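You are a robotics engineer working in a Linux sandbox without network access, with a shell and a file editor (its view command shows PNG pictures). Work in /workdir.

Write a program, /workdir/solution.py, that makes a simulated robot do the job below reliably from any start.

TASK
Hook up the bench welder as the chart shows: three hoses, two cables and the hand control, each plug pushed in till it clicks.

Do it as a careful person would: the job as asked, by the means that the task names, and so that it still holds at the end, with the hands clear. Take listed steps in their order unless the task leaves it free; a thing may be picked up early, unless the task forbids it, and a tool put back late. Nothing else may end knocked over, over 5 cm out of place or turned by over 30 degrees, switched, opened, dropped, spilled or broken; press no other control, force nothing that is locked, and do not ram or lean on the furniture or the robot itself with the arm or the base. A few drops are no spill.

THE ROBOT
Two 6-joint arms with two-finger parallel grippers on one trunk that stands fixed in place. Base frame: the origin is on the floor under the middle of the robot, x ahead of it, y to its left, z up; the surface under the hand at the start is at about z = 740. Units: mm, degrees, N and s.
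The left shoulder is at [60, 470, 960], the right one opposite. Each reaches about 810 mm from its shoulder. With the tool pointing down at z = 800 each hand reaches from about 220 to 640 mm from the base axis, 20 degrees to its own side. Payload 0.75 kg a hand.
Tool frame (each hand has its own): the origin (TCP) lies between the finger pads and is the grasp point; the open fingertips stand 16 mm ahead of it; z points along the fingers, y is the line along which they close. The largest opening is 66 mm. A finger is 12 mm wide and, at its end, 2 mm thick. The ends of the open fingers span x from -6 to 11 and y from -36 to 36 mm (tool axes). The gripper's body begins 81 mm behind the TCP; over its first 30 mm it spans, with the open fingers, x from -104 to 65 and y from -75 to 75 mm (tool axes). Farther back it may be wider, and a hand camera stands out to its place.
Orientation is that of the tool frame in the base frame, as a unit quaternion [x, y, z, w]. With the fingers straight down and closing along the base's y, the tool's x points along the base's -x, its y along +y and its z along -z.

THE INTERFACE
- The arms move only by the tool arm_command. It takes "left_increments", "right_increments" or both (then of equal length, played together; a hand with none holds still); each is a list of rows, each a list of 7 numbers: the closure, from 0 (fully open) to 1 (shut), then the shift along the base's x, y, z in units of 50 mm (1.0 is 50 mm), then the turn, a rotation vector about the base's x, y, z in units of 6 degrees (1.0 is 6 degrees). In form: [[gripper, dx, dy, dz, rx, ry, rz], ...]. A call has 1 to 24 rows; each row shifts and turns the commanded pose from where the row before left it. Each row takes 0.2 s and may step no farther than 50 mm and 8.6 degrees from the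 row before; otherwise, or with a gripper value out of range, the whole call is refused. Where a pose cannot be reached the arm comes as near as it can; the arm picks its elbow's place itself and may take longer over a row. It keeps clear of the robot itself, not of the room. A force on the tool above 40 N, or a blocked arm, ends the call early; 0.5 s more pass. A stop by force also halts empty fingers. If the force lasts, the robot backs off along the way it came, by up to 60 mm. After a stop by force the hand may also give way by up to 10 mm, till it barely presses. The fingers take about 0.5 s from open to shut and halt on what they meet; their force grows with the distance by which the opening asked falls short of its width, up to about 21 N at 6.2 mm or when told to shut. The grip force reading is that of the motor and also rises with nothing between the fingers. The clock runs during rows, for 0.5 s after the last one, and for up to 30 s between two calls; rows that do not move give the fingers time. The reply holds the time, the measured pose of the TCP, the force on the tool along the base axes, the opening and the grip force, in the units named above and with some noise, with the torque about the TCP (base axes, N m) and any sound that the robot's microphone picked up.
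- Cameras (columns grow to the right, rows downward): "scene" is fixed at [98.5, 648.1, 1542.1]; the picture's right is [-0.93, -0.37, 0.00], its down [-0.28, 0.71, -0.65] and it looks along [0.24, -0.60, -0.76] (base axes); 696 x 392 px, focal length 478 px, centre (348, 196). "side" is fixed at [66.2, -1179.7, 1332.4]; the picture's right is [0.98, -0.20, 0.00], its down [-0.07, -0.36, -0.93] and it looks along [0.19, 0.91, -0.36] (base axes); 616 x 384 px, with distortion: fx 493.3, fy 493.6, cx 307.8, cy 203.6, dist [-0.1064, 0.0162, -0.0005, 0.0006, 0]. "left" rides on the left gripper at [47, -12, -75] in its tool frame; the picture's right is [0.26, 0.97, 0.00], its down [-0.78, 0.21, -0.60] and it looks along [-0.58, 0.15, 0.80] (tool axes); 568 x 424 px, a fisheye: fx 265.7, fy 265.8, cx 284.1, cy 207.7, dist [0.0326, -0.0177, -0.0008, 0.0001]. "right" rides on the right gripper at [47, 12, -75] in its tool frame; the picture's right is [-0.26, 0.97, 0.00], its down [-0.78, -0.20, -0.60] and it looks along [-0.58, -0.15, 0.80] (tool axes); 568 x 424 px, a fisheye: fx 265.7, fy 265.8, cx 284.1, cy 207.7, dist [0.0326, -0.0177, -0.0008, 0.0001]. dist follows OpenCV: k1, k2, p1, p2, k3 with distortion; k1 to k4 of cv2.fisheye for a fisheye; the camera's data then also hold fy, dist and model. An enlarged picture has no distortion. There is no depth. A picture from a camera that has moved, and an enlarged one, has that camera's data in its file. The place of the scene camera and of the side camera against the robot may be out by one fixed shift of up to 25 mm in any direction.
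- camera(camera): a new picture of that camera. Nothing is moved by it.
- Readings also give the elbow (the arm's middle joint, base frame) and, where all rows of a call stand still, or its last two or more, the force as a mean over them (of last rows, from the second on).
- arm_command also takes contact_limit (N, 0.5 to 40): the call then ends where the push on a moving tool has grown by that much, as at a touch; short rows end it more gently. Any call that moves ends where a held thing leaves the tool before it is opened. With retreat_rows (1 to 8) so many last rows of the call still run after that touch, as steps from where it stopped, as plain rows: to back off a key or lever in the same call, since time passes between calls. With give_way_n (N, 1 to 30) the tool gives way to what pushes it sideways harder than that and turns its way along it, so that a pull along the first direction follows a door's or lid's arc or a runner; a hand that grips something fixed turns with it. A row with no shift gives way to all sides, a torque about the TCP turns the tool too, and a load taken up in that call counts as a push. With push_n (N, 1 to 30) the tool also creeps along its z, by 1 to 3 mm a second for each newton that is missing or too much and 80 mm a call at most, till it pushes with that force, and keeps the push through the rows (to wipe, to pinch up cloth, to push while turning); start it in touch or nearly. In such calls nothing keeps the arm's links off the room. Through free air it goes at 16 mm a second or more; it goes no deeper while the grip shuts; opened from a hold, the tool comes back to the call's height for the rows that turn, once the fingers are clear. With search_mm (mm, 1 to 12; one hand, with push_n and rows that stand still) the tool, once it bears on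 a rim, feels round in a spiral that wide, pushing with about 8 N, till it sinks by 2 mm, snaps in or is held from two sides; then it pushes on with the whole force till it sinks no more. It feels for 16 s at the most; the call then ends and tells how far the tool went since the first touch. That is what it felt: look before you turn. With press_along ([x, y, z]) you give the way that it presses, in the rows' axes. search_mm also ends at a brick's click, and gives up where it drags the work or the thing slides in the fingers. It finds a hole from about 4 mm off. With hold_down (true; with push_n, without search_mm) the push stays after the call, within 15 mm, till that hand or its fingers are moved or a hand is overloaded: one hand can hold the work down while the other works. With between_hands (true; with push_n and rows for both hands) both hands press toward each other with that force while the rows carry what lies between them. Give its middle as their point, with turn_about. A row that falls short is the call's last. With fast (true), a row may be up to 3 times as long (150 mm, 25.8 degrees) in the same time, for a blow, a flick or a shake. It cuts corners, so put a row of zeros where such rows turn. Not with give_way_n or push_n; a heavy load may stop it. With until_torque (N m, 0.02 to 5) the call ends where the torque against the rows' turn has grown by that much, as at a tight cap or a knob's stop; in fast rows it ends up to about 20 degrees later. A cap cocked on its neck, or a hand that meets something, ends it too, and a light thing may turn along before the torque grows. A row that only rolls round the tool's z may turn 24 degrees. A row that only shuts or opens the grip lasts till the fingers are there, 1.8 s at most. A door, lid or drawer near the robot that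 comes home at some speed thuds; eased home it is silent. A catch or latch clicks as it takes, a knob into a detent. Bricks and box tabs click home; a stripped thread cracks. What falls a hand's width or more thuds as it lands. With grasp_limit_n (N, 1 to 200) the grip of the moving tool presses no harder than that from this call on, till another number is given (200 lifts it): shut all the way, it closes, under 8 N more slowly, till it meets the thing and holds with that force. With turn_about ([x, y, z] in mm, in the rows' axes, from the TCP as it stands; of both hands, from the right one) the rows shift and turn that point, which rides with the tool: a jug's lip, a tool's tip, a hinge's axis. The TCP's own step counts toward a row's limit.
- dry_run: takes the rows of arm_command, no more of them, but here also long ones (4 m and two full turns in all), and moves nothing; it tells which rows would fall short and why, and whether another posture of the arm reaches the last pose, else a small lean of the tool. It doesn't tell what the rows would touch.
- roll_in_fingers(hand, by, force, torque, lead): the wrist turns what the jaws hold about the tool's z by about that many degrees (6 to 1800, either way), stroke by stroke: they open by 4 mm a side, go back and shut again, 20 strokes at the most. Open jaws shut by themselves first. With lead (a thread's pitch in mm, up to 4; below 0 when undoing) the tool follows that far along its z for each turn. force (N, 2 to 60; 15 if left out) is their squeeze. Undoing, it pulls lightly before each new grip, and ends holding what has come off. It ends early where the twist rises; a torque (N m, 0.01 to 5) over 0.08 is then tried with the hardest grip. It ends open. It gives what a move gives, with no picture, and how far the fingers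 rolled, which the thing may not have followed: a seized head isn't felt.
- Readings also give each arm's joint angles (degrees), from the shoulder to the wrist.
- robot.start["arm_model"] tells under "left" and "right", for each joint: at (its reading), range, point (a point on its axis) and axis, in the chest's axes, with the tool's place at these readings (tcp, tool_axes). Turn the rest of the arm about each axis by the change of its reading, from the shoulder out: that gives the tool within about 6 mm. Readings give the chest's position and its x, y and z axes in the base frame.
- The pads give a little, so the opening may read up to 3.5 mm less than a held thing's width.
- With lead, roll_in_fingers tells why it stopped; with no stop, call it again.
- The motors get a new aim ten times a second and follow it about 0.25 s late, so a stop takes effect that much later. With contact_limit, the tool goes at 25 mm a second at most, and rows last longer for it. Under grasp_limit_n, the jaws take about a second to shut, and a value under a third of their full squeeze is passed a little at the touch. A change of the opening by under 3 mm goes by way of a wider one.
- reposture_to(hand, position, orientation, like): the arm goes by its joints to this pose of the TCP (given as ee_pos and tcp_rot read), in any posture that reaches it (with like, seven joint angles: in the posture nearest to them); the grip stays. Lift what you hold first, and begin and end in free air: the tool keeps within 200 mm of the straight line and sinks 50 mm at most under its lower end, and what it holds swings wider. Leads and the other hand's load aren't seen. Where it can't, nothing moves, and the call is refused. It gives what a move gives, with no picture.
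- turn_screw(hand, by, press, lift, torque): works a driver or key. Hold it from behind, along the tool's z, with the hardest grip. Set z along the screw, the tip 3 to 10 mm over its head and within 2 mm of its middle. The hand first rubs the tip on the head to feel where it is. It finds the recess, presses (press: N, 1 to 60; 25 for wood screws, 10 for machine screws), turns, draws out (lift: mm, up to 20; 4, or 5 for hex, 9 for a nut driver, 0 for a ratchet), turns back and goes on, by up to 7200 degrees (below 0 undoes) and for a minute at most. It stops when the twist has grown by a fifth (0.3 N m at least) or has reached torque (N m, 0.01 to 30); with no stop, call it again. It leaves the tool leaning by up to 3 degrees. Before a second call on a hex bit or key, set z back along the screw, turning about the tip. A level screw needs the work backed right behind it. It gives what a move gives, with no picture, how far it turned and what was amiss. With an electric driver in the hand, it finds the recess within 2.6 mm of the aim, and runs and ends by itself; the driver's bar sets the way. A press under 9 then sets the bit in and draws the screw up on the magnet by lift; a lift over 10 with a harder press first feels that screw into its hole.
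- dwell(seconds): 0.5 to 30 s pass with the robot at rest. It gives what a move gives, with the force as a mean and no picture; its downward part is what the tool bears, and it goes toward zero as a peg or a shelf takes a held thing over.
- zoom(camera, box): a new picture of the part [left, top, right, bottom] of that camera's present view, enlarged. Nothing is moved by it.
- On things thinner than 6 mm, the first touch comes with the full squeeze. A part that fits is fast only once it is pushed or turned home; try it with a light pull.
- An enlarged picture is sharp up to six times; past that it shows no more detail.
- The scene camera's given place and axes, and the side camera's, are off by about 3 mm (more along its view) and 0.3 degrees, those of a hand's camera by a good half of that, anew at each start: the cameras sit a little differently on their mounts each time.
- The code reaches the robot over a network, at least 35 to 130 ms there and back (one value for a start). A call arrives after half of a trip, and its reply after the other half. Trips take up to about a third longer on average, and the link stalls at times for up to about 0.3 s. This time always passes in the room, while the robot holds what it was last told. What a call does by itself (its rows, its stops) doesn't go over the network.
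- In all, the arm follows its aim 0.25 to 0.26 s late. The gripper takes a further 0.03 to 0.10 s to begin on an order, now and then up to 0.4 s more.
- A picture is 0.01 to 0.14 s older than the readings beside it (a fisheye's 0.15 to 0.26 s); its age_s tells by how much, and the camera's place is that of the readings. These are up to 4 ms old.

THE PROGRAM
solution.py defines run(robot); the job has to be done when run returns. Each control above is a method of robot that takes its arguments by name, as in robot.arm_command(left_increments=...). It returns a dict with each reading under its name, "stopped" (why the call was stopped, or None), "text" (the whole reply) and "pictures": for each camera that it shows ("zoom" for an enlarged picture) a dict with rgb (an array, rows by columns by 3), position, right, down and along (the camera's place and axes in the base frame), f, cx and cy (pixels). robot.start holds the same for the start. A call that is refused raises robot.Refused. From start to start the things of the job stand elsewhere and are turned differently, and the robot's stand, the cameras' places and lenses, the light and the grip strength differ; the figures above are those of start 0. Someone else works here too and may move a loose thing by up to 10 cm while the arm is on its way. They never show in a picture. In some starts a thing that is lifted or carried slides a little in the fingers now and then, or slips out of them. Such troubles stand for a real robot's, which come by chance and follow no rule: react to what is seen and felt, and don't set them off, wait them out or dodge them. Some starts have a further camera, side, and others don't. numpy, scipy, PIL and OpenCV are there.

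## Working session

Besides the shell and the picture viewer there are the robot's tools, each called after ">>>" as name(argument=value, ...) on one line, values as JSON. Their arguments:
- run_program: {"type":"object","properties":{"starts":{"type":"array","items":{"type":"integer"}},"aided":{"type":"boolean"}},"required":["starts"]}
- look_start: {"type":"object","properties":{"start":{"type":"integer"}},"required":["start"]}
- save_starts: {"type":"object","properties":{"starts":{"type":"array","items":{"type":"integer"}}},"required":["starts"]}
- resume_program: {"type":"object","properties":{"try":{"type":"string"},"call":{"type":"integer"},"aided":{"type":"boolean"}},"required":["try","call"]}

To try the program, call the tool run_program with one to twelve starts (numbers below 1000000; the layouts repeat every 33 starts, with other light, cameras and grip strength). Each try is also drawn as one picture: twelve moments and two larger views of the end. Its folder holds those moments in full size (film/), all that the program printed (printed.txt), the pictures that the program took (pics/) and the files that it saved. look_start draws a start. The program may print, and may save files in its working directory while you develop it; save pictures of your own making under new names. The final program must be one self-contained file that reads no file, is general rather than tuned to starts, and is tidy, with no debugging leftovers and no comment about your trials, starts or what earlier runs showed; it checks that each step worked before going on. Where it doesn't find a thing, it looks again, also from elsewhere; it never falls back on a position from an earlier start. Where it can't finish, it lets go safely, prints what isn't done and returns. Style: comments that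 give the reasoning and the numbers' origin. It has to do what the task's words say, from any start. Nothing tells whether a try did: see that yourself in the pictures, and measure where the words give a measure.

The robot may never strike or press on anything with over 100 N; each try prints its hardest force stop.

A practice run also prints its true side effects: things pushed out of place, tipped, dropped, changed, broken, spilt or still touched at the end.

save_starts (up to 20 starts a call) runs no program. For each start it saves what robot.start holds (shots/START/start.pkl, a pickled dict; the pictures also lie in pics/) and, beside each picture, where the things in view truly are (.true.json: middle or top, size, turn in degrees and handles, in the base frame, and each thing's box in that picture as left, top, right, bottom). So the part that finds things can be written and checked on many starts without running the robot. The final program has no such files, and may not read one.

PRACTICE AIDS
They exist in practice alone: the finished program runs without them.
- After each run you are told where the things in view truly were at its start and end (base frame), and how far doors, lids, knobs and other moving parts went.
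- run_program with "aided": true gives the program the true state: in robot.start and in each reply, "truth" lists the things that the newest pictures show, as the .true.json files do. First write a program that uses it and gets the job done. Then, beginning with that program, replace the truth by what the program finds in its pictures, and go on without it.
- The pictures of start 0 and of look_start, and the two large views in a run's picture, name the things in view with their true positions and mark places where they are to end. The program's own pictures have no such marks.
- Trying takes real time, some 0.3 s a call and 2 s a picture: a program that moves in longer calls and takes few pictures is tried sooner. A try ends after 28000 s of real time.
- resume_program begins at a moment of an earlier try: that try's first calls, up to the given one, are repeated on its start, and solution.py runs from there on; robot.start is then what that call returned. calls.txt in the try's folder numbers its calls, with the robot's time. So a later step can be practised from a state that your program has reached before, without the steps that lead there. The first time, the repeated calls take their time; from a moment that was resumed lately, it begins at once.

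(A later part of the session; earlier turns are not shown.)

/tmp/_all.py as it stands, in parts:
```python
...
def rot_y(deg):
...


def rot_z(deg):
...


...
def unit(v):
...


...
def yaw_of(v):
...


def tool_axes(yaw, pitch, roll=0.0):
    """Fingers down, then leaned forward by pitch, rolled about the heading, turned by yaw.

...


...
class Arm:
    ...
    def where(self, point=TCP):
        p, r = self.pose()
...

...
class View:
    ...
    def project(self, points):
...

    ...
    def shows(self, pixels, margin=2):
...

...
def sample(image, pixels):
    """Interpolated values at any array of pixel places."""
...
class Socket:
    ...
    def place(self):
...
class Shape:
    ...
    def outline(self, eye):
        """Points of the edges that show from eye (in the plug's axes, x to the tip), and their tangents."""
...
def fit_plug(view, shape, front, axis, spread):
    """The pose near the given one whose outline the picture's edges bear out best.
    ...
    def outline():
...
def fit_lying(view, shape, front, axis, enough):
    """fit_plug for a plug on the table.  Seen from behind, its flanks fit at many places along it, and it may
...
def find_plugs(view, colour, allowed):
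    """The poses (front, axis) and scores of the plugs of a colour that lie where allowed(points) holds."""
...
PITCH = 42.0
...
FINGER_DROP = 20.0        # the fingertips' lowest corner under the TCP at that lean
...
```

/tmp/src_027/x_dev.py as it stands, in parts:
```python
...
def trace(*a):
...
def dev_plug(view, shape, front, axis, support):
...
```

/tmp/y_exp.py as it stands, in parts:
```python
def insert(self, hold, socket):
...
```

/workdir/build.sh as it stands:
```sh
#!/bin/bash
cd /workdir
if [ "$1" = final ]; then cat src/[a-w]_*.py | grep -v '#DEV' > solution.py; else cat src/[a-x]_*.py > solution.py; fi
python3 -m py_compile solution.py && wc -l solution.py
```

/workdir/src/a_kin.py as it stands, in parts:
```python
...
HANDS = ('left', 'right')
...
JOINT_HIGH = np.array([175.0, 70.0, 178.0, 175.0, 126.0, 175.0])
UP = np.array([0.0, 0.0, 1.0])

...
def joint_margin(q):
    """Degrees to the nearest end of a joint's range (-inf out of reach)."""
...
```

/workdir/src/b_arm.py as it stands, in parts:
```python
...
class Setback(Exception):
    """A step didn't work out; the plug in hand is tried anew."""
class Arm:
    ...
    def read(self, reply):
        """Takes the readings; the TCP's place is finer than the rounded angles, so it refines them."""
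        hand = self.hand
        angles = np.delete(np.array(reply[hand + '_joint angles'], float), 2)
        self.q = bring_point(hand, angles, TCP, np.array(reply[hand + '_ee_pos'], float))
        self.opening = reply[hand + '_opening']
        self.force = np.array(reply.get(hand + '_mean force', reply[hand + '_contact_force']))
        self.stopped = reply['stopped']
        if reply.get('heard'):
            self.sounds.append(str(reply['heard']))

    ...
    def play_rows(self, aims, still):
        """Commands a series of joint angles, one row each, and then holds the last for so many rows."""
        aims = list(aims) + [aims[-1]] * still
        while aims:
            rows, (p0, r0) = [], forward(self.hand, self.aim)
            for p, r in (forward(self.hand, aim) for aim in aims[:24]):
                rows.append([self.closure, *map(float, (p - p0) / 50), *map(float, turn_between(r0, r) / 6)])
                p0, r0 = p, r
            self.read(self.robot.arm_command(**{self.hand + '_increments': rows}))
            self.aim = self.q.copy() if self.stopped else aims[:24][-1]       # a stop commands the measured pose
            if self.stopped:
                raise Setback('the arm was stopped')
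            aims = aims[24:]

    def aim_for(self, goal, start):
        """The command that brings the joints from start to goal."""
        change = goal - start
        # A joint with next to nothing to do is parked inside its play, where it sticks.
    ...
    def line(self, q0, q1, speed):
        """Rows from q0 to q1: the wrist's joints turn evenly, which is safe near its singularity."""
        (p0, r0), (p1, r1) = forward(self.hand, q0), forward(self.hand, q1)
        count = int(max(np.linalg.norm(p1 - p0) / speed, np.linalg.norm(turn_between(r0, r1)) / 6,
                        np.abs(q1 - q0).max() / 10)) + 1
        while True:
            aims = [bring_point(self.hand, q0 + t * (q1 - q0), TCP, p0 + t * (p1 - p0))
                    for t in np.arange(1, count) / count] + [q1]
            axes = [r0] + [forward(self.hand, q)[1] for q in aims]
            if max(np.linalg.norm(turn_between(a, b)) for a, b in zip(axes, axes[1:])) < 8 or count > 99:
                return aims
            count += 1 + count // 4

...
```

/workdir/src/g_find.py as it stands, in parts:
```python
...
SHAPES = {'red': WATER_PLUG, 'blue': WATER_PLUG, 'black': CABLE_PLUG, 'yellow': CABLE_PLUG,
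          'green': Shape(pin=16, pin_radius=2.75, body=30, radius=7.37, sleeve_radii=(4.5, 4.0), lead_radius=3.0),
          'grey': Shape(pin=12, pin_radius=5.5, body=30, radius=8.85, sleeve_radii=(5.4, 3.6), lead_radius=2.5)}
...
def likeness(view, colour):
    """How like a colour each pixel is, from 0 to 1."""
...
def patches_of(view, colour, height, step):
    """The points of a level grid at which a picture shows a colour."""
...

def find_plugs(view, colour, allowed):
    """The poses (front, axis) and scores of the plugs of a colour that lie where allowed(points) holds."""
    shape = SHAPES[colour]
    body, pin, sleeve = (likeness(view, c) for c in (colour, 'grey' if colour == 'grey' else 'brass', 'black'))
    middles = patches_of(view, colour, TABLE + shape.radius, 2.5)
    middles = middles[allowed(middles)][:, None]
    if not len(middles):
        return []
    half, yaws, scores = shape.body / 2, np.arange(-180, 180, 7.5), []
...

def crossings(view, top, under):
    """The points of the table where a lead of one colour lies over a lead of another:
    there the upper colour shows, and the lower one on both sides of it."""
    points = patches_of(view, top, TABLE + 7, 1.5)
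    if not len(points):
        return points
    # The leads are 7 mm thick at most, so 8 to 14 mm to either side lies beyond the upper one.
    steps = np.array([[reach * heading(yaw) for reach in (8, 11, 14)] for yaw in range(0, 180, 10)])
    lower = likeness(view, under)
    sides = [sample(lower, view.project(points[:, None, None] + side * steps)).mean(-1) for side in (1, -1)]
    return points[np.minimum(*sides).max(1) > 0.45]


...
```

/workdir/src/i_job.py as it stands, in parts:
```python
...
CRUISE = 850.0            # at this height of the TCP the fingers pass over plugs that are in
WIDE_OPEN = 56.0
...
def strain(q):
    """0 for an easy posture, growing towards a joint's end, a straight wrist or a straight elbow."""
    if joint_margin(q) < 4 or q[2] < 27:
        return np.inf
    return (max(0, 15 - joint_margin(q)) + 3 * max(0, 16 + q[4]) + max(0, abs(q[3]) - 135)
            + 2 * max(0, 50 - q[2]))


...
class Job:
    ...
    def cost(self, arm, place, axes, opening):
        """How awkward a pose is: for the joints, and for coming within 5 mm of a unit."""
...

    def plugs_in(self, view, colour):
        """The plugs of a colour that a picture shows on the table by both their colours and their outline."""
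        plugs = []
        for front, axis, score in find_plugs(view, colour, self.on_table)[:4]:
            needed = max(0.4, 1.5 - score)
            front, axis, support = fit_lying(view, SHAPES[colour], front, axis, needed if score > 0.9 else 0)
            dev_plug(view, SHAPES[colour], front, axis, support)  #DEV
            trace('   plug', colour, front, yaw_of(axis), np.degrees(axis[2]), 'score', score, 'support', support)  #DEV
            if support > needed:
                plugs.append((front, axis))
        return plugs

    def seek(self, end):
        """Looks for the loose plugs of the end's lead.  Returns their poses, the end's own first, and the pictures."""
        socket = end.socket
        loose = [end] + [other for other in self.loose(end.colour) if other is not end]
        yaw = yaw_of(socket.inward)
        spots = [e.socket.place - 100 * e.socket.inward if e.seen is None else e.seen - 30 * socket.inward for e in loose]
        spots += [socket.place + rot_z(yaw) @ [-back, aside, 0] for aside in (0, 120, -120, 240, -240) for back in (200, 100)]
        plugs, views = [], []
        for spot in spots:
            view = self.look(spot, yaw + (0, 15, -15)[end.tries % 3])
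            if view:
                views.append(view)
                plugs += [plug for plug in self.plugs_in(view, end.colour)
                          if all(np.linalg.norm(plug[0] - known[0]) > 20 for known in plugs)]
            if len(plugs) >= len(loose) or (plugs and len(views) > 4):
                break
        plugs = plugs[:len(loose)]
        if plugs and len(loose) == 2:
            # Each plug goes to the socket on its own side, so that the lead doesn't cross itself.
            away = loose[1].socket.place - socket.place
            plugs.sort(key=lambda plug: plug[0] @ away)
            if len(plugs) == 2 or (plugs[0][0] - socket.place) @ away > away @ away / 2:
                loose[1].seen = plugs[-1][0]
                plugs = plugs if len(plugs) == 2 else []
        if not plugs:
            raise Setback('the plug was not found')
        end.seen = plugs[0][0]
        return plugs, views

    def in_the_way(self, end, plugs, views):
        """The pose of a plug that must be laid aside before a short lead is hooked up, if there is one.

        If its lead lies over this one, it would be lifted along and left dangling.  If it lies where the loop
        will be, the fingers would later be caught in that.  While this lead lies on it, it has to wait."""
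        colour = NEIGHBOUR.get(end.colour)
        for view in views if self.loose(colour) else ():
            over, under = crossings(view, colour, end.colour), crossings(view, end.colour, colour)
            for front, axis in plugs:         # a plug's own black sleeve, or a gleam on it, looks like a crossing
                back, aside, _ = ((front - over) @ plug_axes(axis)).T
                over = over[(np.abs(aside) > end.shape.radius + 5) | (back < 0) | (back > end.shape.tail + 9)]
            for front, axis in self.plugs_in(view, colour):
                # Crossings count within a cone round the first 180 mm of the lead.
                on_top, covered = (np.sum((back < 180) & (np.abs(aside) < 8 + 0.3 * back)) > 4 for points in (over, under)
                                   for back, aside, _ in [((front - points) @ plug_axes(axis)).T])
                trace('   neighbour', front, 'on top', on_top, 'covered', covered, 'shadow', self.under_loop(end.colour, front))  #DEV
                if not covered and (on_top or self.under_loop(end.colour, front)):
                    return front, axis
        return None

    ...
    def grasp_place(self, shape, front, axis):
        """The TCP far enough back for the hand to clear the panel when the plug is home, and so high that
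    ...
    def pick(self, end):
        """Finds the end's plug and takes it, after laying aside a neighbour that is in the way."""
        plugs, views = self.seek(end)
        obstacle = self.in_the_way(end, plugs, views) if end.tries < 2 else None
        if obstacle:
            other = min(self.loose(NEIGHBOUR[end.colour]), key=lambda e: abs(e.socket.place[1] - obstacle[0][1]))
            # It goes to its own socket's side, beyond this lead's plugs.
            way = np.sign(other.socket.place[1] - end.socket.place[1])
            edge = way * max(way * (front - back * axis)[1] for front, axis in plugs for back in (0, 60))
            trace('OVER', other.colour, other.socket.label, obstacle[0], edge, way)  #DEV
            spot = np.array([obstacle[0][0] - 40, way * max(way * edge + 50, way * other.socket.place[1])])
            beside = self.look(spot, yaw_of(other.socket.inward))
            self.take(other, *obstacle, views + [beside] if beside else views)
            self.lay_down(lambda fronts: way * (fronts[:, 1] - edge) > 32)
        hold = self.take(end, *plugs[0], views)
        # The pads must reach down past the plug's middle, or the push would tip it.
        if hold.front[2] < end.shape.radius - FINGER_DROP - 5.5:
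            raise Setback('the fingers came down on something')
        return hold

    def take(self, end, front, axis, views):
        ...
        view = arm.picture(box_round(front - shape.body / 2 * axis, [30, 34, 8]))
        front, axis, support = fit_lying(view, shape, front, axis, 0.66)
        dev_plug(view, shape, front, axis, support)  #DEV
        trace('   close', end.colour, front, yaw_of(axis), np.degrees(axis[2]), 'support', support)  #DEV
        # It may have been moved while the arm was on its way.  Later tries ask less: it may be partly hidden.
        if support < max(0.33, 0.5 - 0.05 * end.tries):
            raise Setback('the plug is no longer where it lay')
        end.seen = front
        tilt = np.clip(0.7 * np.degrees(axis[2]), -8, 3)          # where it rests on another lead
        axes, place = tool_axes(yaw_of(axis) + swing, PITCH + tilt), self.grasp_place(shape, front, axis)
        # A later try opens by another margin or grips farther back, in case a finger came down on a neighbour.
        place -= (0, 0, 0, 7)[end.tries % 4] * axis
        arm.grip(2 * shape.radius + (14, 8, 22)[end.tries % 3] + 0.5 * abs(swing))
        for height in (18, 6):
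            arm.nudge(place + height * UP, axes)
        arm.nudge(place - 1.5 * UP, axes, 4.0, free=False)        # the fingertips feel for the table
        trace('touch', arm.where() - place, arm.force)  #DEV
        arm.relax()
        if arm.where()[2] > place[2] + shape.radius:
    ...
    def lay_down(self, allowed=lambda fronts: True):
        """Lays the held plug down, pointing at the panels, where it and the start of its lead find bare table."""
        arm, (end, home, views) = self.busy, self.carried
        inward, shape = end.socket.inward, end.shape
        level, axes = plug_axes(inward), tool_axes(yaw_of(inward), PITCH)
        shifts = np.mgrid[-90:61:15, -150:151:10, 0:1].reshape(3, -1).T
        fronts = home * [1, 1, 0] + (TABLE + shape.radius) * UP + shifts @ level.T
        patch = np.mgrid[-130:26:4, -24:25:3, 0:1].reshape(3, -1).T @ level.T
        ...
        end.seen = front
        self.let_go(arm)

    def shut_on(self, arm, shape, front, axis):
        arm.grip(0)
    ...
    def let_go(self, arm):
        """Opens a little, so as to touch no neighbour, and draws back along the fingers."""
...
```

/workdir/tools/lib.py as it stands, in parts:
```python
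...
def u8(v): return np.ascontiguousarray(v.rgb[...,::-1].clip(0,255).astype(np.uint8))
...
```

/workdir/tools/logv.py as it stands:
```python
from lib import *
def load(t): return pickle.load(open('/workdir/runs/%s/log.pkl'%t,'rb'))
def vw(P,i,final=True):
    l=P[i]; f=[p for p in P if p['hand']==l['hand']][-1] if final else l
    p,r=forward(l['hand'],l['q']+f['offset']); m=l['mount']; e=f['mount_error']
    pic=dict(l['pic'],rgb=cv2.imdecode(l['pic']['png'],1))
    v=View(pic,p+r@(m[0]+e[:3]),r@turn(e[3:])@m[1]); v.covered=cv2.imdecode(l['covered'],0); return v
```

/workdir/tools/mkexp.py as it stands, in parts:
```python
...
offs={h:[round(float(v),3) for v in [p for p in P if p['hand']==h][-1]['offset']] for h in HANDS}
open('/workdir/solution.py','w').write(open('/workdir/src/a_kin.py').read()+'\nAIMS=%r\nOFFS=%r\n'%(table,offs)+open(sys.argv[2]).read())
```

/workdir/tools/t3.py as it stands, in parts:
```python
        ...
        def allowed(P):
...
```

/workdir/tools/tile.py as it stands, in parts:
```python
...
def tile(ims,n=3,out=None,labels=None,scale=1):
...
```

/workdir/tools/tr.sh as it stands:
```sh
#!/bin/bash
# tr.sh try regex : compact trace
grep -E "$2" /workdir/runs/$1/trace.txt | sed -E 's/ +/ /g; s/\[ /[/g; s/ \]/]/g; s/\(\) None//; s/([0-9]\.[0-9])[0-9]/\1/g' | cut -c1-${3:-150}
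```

View /workdir/v/b.png

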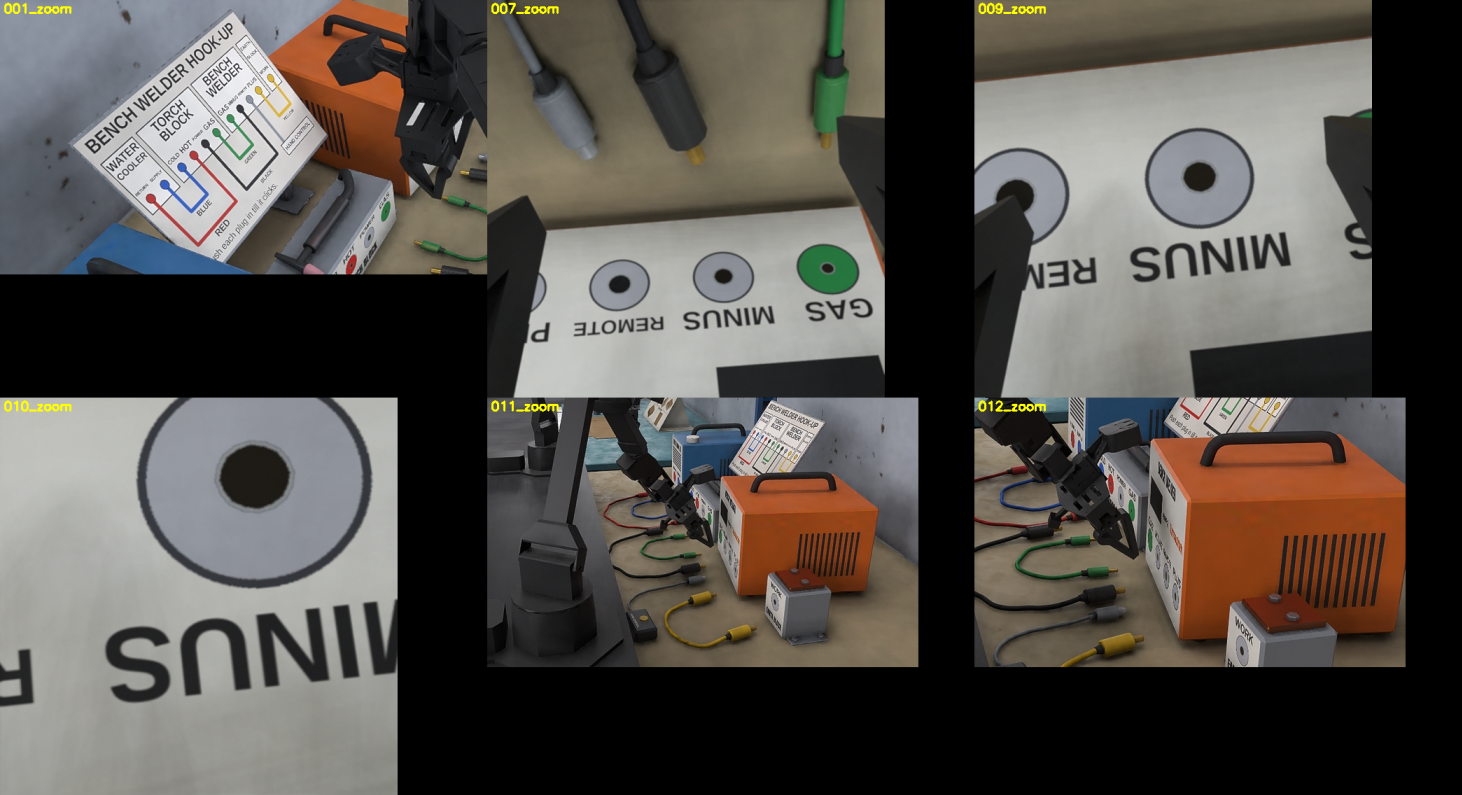

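```bash
cd /workdir; python3 - <<'E'
import re
def sub(f,a,b):
    s=open(f).read(); assert s.count(a)==1,(f,a,s.count(a)); open(f,'w').write(s.replace(a,b))
sub('src/a_kin.py',"UP = np.array([0.0, 0.0, 1.0])","FOLDED = 170.0            # with the elbow bent some 3 degrees more, the hand meets its own shoulder\nUP = np.array([0.0, 0.0, 1.0])")
sub('src/b_arm.py',"        self.stopped = reply['stopped']\n","        self.stopped = bool(reply['stopped']) or any('out of reach' in key for key in reply)      # either ends a call\n")
sub('src/b_arm.py',"""            self.aim = self.q.copy() if self.stopped else aims[:24][-1]       # a stop commands the measured pose
            if self.stopped:
                raise Setback('the arm was stopped')
            aims = aims[24:]
""","""            if self.stopped:
                # The command is now about the measured pose; what it is off by is learnt as part of the sag.
                self.aim = self.q.copy()
                self.lag_cov[:, 0, 0] += 0.4 ** 2
                raise Setback('the arm was stopped')
            self.aim, aims = aims[:24][-1], aims[24:]
""")
sub('src/b_arm.py',"""                    for t in np.arange(1, count) / count] + [q1]
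""","""                    for t in np.arange(1, count) / count] + [q1]
            aims = [np.minimum(aim, [np.inf, np.inf, FOLDED, np.inf, np.inf, np.inf]) for aim in aims]
""")
sub('src/i_job.py',"    if joint_margin(q) < 4 or q[2] < 27:","    if joint_margin(q) < 4 or not 27 < q[2] < FOLDED:")
E
cd tools; python3 - <<'E'
from logv import *
import json
# max elbow aims and positions in the good runs
for t in ['029_start24','029_start20','029_start26','029_start6','028_start13','028_start16','028_start19','027_start1','027_start2','027_start3']:
    P,C=load(t)
    e=np.array([[r[h+'_joint angles'][3] for h in HANDS] for n,k,r in C if 'left_joint angles' in r])
    print(t,e.max(0),(e[8:]>168.5).sum(0))
xs=[]
for s in range(33):
    for th in json.load(open(f'/workdir/shots/{s}/pics/000_scene.true.json')):
        if 'plug' in th['name'] and abs(th['centre'][1])>380: xs.append((th['centre'][0],th['centre'][1],s))
print(sorted(xs)[:8])
E
```

```text
029_start24 [169.  168.7] [0 1]
029_start20 [168.7 169.6] [0 1]
029_start26 [168.1 169.8] [0 1]
029_start6 [168.4 169.1] [0 1]
028_start13 [169.4 168.5] [0 0]
028_start16 [168.7 169. ] [0 1]
028_start19 [169.  168.5] [0 0]
027_start1 [168.3 169.2] [0 1]
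027_start2 [168.8 169.1] [0 1]
027_start3 [168.7 169.4] [0 1]Traceback (most recent call last):
  File "<stdin>", line 11, in <module>
TypeError: string indices must be integers, not 'str'
```

```bash
cd /workdir/tools; cat > /tmp/t1.py <<'E'
import sys; sys.path.insert(0,'/workdir/tools')
from logv import *
import time
P,C=load('029_start22')
sh=SHAPES['red']
for i in [17,22,23,24,25,33,34,35,36,37,38]:
    v=vw(P,i)
    c=find_plugs(v,'red',lambda p:(p[:,1]>440)&(p[:,0]<560))
    print(i,'cam',v.place.round(),[(f.round(),round(yaw_of(a)),round(s,2)) for f,a,s in c])
    for f,a,s in c[:1]:
        mid=f-16*a; out=[]
        for h in (0,8,16,26):
            m=mid+(v.place-mid)*h/(v.place[2]-mid[2])
            for tilt in (0,-15,-30):
                # keep the image direction: axis in the plane of ray and flat axis
                n=unit(np.cross(a,mid-v.place)); hz=unit(np.cross(UP,n)); hz*=np.sign(hz@a); dn=unit(np.cross(n,hz)); dn*=np.sign(dn[2])
                ax=unit(hz+np.tan(np.radians(tilt))*dn)
                r=fit_plug(v,sh,m+16*ax,ax,[3,2,2.5,5,5]); out.append((round(r[2],2),h,tilt,r[0].round(),round(yaw_of(r[1])),round(np.degrees(np.arcsin(r[1][2])))))
        for o in sorted(out,key=lambda o:-o[0])[:2]: print('     ',o)
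E
python3 /tmp/t1.py
```

```text
17 cam [237. 273. 886.] [(array([480., 484., 748.]), -60, np.float32(0.86))]
      (np.float64(0.47), 0, -30, array([489., 490., 743.]), -22, -12)
      (np.float64(0.47), 8, -30, array([477., 475., 753.]), -25, -9)
22 cam [247. 437. 881.] []
23 cam [273. 192. 889.] []
24 cam [207. 397. 894.] []
25 cam [244. 437. 878.] []
33 cam [  36. 1040. 1027.] []
34 cam [  47.  975. 1016.] []
35 cam [101. 628. 945.] []
36 cam [ 89. 660. 878.] []
37 cam [149. 626. 883.] []
38 cam [ 92. 775. 879.] []
```

```bash
cd /workdir/tools; python3 - <<'E'
from logv import *
P,C=load('029_start22')
ims=[]
for i in [17,22,23,24,25]:
    v=vw(P,i); px=v.project(np.array([470,483,752.])).astype(int)
    im=cv2.copyMakeBorder(u8(v),100,100,100,100,cv2.BORDER_CONSTANT)
    ims.append(cv2.resize(im[px[1]+30:px[1]+170,px[0]+30:px[0]+170],None,fx=3,fy=3,interpolation=cv2.INTER_CUBIC))
tile(ims,3,'/workdir/v/a.png',[17,22,23,24,25])
E
```

```text
(no output)
```

View /workdir/v/a.png

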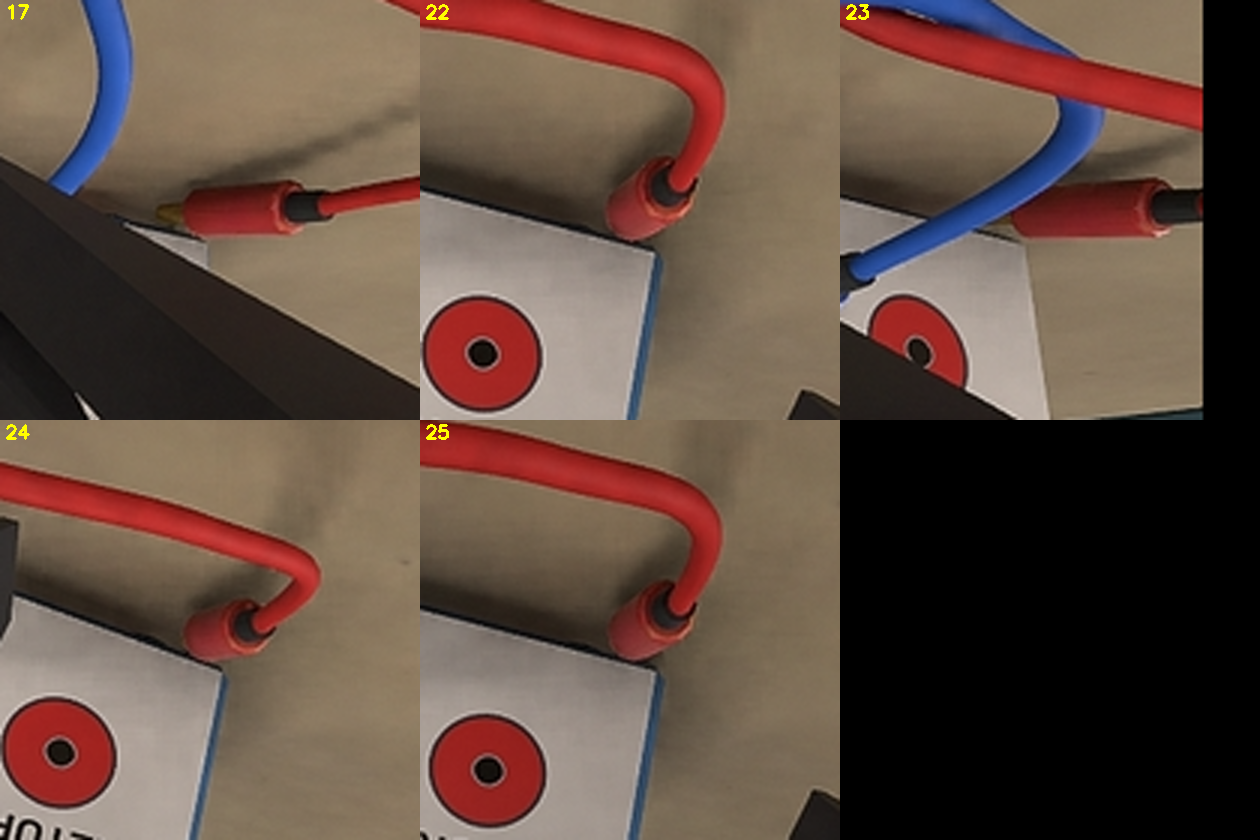

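```bash
cd /workdir; python3 - <<'E'
def sub(f,a,b):
    s=open(f).read(); assert s.count(a)==1,(f,a,s.count(a)); open(f,'w').write(s.replace(a,b))
s=open('src/g_find.py').read()
a=s.index('def find_plugs'); b=s.index('def crossings')
new='''def find_plugs(view, colour, allowed, dip=0.0):
    """The poses (front, axis) and scores of the plugs of a colour that lie where allowed(points) holds.

    With a dip (degrees) they stand on their pin's tip, as when another lead holds theirs up."""
    shape = SHAPES[colour]
    body, pin, sleeve = (likeness(view, c) for c in (colour, 'grey' if colour == 'grey' else 'brass', 'black'))
    half = shape.body / 2
    height = max(shape.radius, shape.pin_radius + (half + shape.pin) * np.sin(np.radians(dip)))
    middles = patches_of(view, colour, TABLE + height, 2.5)
    middles = middles[allowed(middles)][:, None]
    if not len(middles):
        return []
    axes, scores = [(rot_z(yaw) @ rot_y(dip))[:, 0] for yaw in np.arange(-180, 180, 7.5)], []
    for axis in axes:
        ray = unit(middles - view.place)
        across = unit(np.cross(axis, ray))
        # The body's ends hide so much of the pin or the sleeve beyond them.
        lean = ray @ axis / np.linalg.norm(np.cross(axis, ray), axis=-1)

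        def mean(image, alongs, sides, shift=0.0):
            s, t = (a.reshape(-1, 1) for a in np.meshgrid(alongs, sides))
            return sample(image, view.project(middles + (s + np.reshape(shift, (-1, 1, 1))) * axis + t * across)).mean(1)

        hidden = np.clip(shape.radius * lean, 0, shape.pin - 1)
        scores.append(mean(body, np.linspace(-0.6, 0.9, 5) * half, np.array([-0.65, 0.65]) * shape.radius)
                      - mean(body, np.linspace(-0.8, 0.8, 4) * half, np.array([-1.4, 1.4]) * shape.radius)
                      + 0.4 * mean(pin, half + shape.pin * np.array([0.4, 0.6]), [0], 0.5 * hidden)
                      - 0.4 * mean(body, [half + 3], np.array([-0.9, 0.9]) * shape.radius, 0.5 * hidden)
                      + 0.3 * mean(sleeve, [-half - 3, -half - 6], [-2, 2]))
    scores, found = np.array(scores), []
    while scores.max() > 0.75:
        k, i = np.unravel_index(scores.argmax(), scores.shape)
        found.append((middles[i, 0] + half * axes[k], axes[k], scores[k, i]))
        scores[:, np.linalg.norm(middles - middles[i], axis=-1)[:, 0] < shape.body] = 0
    return found


'''
open('src/g_find.py','w').write(s[:a]+new+s[b:])
E
cd tools; cat > /tmp/t1.py <<'E'
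import sys; sys.path.insert(0,'/workdir/tools')
from logv import *
import time
P,C=load('029_start22')
sh=SHAPES['red']; ims=[]
for i in [17,22,23,24,25,71,72]:
    v=vw(P,i)
    for dip in (0,12,24,36):
        c=find_plugs(v,'red',lambda p:(p[:,1]>440)&(p[:,0]<500),dip)
        for f,a,s in c[:2]:
            r=fit_lying(v,sh,f,a,0.7)
            print(i,dip,f.round(),round(yaw_of(a)),'%.2f'%s,'->',r[0].round(),round(yaw_of(r[1])),round(np.degrees(np.arcsin(r[1][2]))),'%.2f'%r[2])
E
python3 /tmp/t1.py
```

```text
17 0 [480. 484. 748.] -60 0.86 -> [482. 482. 747.] -58 3 0.37
17 12 [483. 489. 747.] -15 0.94 -> [483. 490. 745.] -11 -15 0.64
17 24 [477. 481. 750.] 15 0.85 -> [470. 481. 753.] 10 -20 0.39
22 12 [487. 485. 747.] 0 0.75 -> [478. 484. 747.] -4 -15 0.61
22 36 [419. 487. 753.] 22 0.80 -> [419. 481. 758.] 19 -32 0.41
24 36 [420. 488. 753.] 38 0.77 -> [427. 487. 750.] 31 -35 0.51
25 36 [419. 487. 753.] 22 0.79 -> [415. 480. 758.] 19 -37 0.38
71 0 [481. 495. 748.] -38 1.22 -> [481. 495. 747.] -30 -6 0.52
71 12 [482. 496. 747.] -23 1.24 -> [482. 497. 745.] -19 -16 0.85
71 24 [480. 493. 750.] -7 1.25 -> [476. 495. 749.] -10 -21 0.61
71 36 [473. 490. 753.] 0 0.99 -> [472. 492. 750.] 17 -39 0.37
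72 0 [480. 496. 748.] -53 0.91 -> [486. 487. 747.] -51 0 0.40
72 12 [481. 496. 747.] -30 1.16 -> [480. 497. 746.] -28 -17 0.66
72 24 [476. 496. 750.] -22 1.15 -> [479. 497. 747.] -27 -18 0.62
72 36 [470. 493. 753.] -15 0.76 -> [472. 497. 752.] -5 -35 0.37
```

```bash
cd /workdir; python3 - <<'E'
def sub(f,a,b):
    s=open(f).read(); assert s.count(a)==1,(f,a,s.count(a)); open(f,'w').write(s.replace(a,b))
f='src/i_job.py'
s=open(f).read()
a=s.index('    def plugs_in'); b=s.index('    def seek(')
new='''    def plugs_in(self, view, colour):
        """The plugs of a colour that a picture shows on the table by both their colours and their outline."""
        shape, fits = SHAPES[colour], []
        for dip in (0, 13, 26):
            for front, axis, score in find_plugs(view, colour, self.on_table, dip)[:4]:
                rivals = [fit for fit in fits if np.linalg.norm(fit[0] - front) < shape.body]
                # A dipped pose must fit clearly better than a flat one; a good flat one isn't questioned.
                needed = max(0.4 + 0.004 * dip, 1.5 - score, *(fit[2] + 0.1 for fit in rivals))
                if needed > 0.75:
                    continue
                fit = fit_lying(view, shape, front, axis, needed if score > 0.9 else 0)
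                dev_plug(view, shape, *fit)  #DEV
                trace('   plug', colour, dip, fit[0], yaw_of(fit[1]), np.degrees(fit[1][2]), 'score', score, 'support', fit[2], 'ok' if fit[2] > needed else '')  #DEV
                if fit[2] > needed:
                    fits = [known for known in fits if np.linalg.norm(known[0] - front) >= shape.body] + [fit]
        return [fit[:2] for fit in fits]

'''
open(f,'w').write(s[:a]+new+s[b:])
sub(f,"""        tilt = np.clip(0.7 * np.degrees(axis[2]), -8, 3)          # where it rests on another lead
        axes, place = tool_axes(yaw_of(axis) + swing, PITCH + tilt), self.grasp_place(shape, front, axis)
""","""        place = self.grasp_place(shape, front, axis)
        # Where another lead tips the plug, the hand leans with it as far as there is room.
        leans = [tool_axes(yaw_of(axis) + swing, PITCH + tilt)
                 for tilt in np.linspace(np.clip(0.7 * np.degrees(axis[2]), -16, 3), 0, 5)]
        axes = next((axes for axes in leans if self.cost(arm, place, axes, WIDE_OPEN) < 40), leans[-1])
""")
sub(f,"        if hold.front[2] < end.shape.radius - FINGER_DROP - 5.5:","        if (hold.front - hold.front[0] * hold.axis)[2] < end.shape.radius - FINGER_DROP - 5.5:")
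sub(f,"""        if arm:
            self.let_go(arm)
""","""        if arm and (self.carried or arm.where()[2] < CRUISE - 5):
            self.let_go(arm)
""")
E
cd tools; cat > /tmp/t2.py <<'E'
import sys; sys.path.insert(0,'/workdir/tools')
from logv import *
import lib,time,re
# replay plugs_in on all the seek views of earlier runs
tr=[]
lib.trace=lambda *a: tr.append(a); lib.dev_plug=lambda *a:None
class J: pass
n=0
for t in sys.argv[1:]:
    P,C=load(t); T=open(f'/workdir/runs/{t}/trace.txt').read()
    socks=np.array([[float(x) for x in m.split()] for m in re.findall(r'===== .*\[(.*)\]',T)])
    j=J(); j.on_table=lambda p:(p[:,0]>205)&(p[:,0]<np.interp(p[:,1],*socks[np.argsort(socks[:,1])].T[[1,0]])-6)
    seen=set(re.findall(r'p(\d+)    plug (\w+)',T))
    for i,col in sorted(seen,key=lambda x:int(x[0])):
        tr.clear(); t0=time.time(); r=Job.plugs_in(j,vw(P,int(i)),col)
        if any(a[2]>0 and a[-1]=='ok' for a in tr):
            print(t,i,col,'%.1fs'%(time.time()-t0),[(a[2],a[3].round().tolist(),round(a[4]),round(a[5]),round(float(a[7]),2),round(float(a[9]),2)) for a in tr if a[-1]=='ok'])
        n+=1
print(n)
E
(python3 /tmp/t2.py 029_start24 029_start20 029_start26 029_start6 > /tmp/o1.txt &  python3 /tmp/t2.py 028_start13 028_start16 028_start19 027_start1 027_start2 027_start3 > /tmp/o2.txt; wait); cut -c1-260 /tmp/o1.txt /tmp/o2.txt
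```

```text
029_start6 65 yellow 6.5s [(0, [438.0, -336.0, 751.0], -17, -1, 1.11, 0.51), (13, [443.0, -338.0, 747.0], -16, -6, 1.17, 0.63)]
87
027_start1 78 yellow 3.4s [(0, [430.0, -350.0, 749.0], -34, -1, 1.29, 0.74), (26, [486.0, -172.0, 757.0], 23, -27, 0.99, 0.52)]
027_start2 52 black 3.4s [(0, [453.0, -41.0, 752.0], 172, 3, 1.11, 0.4), (13, [496.0, -47.0, 749.0], -6, -1, 0.93, 0.7)]
144
```

```bash
cd /workdir; python3 tools/tile.py v/a.png 3 runs/027_start1/d078.jpg runs/027_start2/d052.jpg runs/029_start6/d065.jpg; tools/tr.sh 027_start1 '===== yellow' 150;  tools/tr.sh 027_start2 'p5[1-3] ' 150
```

```text
c363 p71 ===== yellow PLUS try 0 [510.7 -196.5 795.]
c398 p77 ===== yellow WORK try 0 [516.1 -340.9 795.]
c257 p51 plug black [500.8 -47.7 748.2] -6.6 0.8 score 1.5 support 0.6
c257 p51 plan 13.9 right 0
c260 p52 plug black [449.2 -40.5 752.0] 171.8 1.8 score 1.1 support 0.2
c260 p52 SETBACK the plug is no longer where it lay
c262 p52 ===== black MINUS try 1 [580.6 -35.9 795.]
c264 p53 inspect black MINUS [7.8 0.1 3.0] 0.0 hole [-0.6 -2.5 -2.0] empty True OPEN
```

View /workdir/v/a.png

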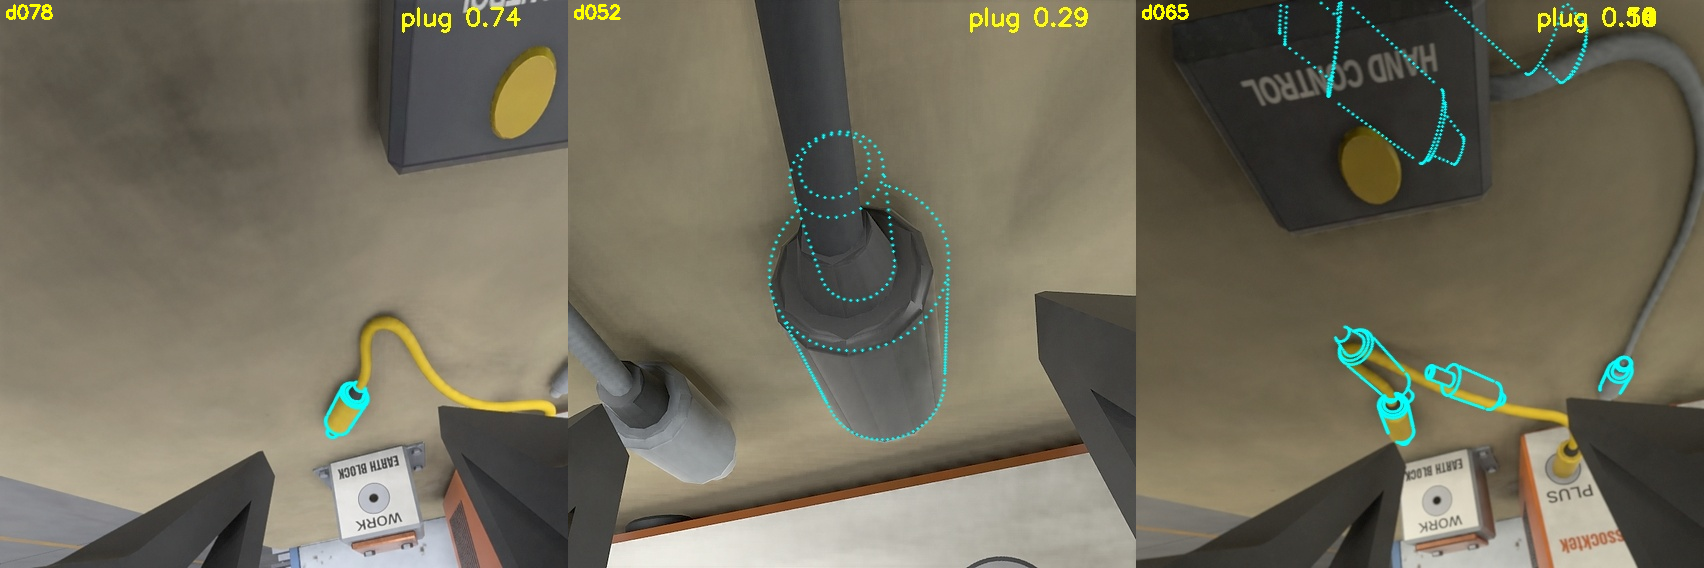

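```bash
cd /workdir; python3 - <<'E'
def sub(f,a,b):
    s=open(f).read(); assert s.count(a)==1,(f,a,s.count(a)); open(f,'w').write(s.replace(a,b))
f='src/i_job.py'
sub(f,"def plugs_in(self, view, colour):","def plugs_in(self, view, colour, dips=(0, 13, 26)):")
sub(f,"        for dip in (0, 13, 26):\n","        for dip in dips:\n")
sub(f,"""                # A dipped pose must fit clearly better than a flat one; a good flat one isn't questioned.
                needed = max(0.4 + 0.004 * dip, 1.5 - score, *(fit[2] + 0.1 for fit in rivals))
                if needed > 0.75:
                    continue
""","""                # A dipped pose must show whole and fit clearly better than a flat one, unless that fits well.
                needed = max(0.52 if dip else 0.4, 1.5 - score, *(fit[2] + 0.1 for fit in rivals))
                whole = view.shows(view.project(front - np.outer([0, shape.tail], axis)), 15).all()
                if needed > 0.75 or (dip and not whole):
                    continue
""")
sub(f,"            for front, axis in self.plugs_in(view, colour):","            for front, axis in self.plugs_in(view, colour, [0]):")
E
./build.sh
```

```text
1531 solution.py
```

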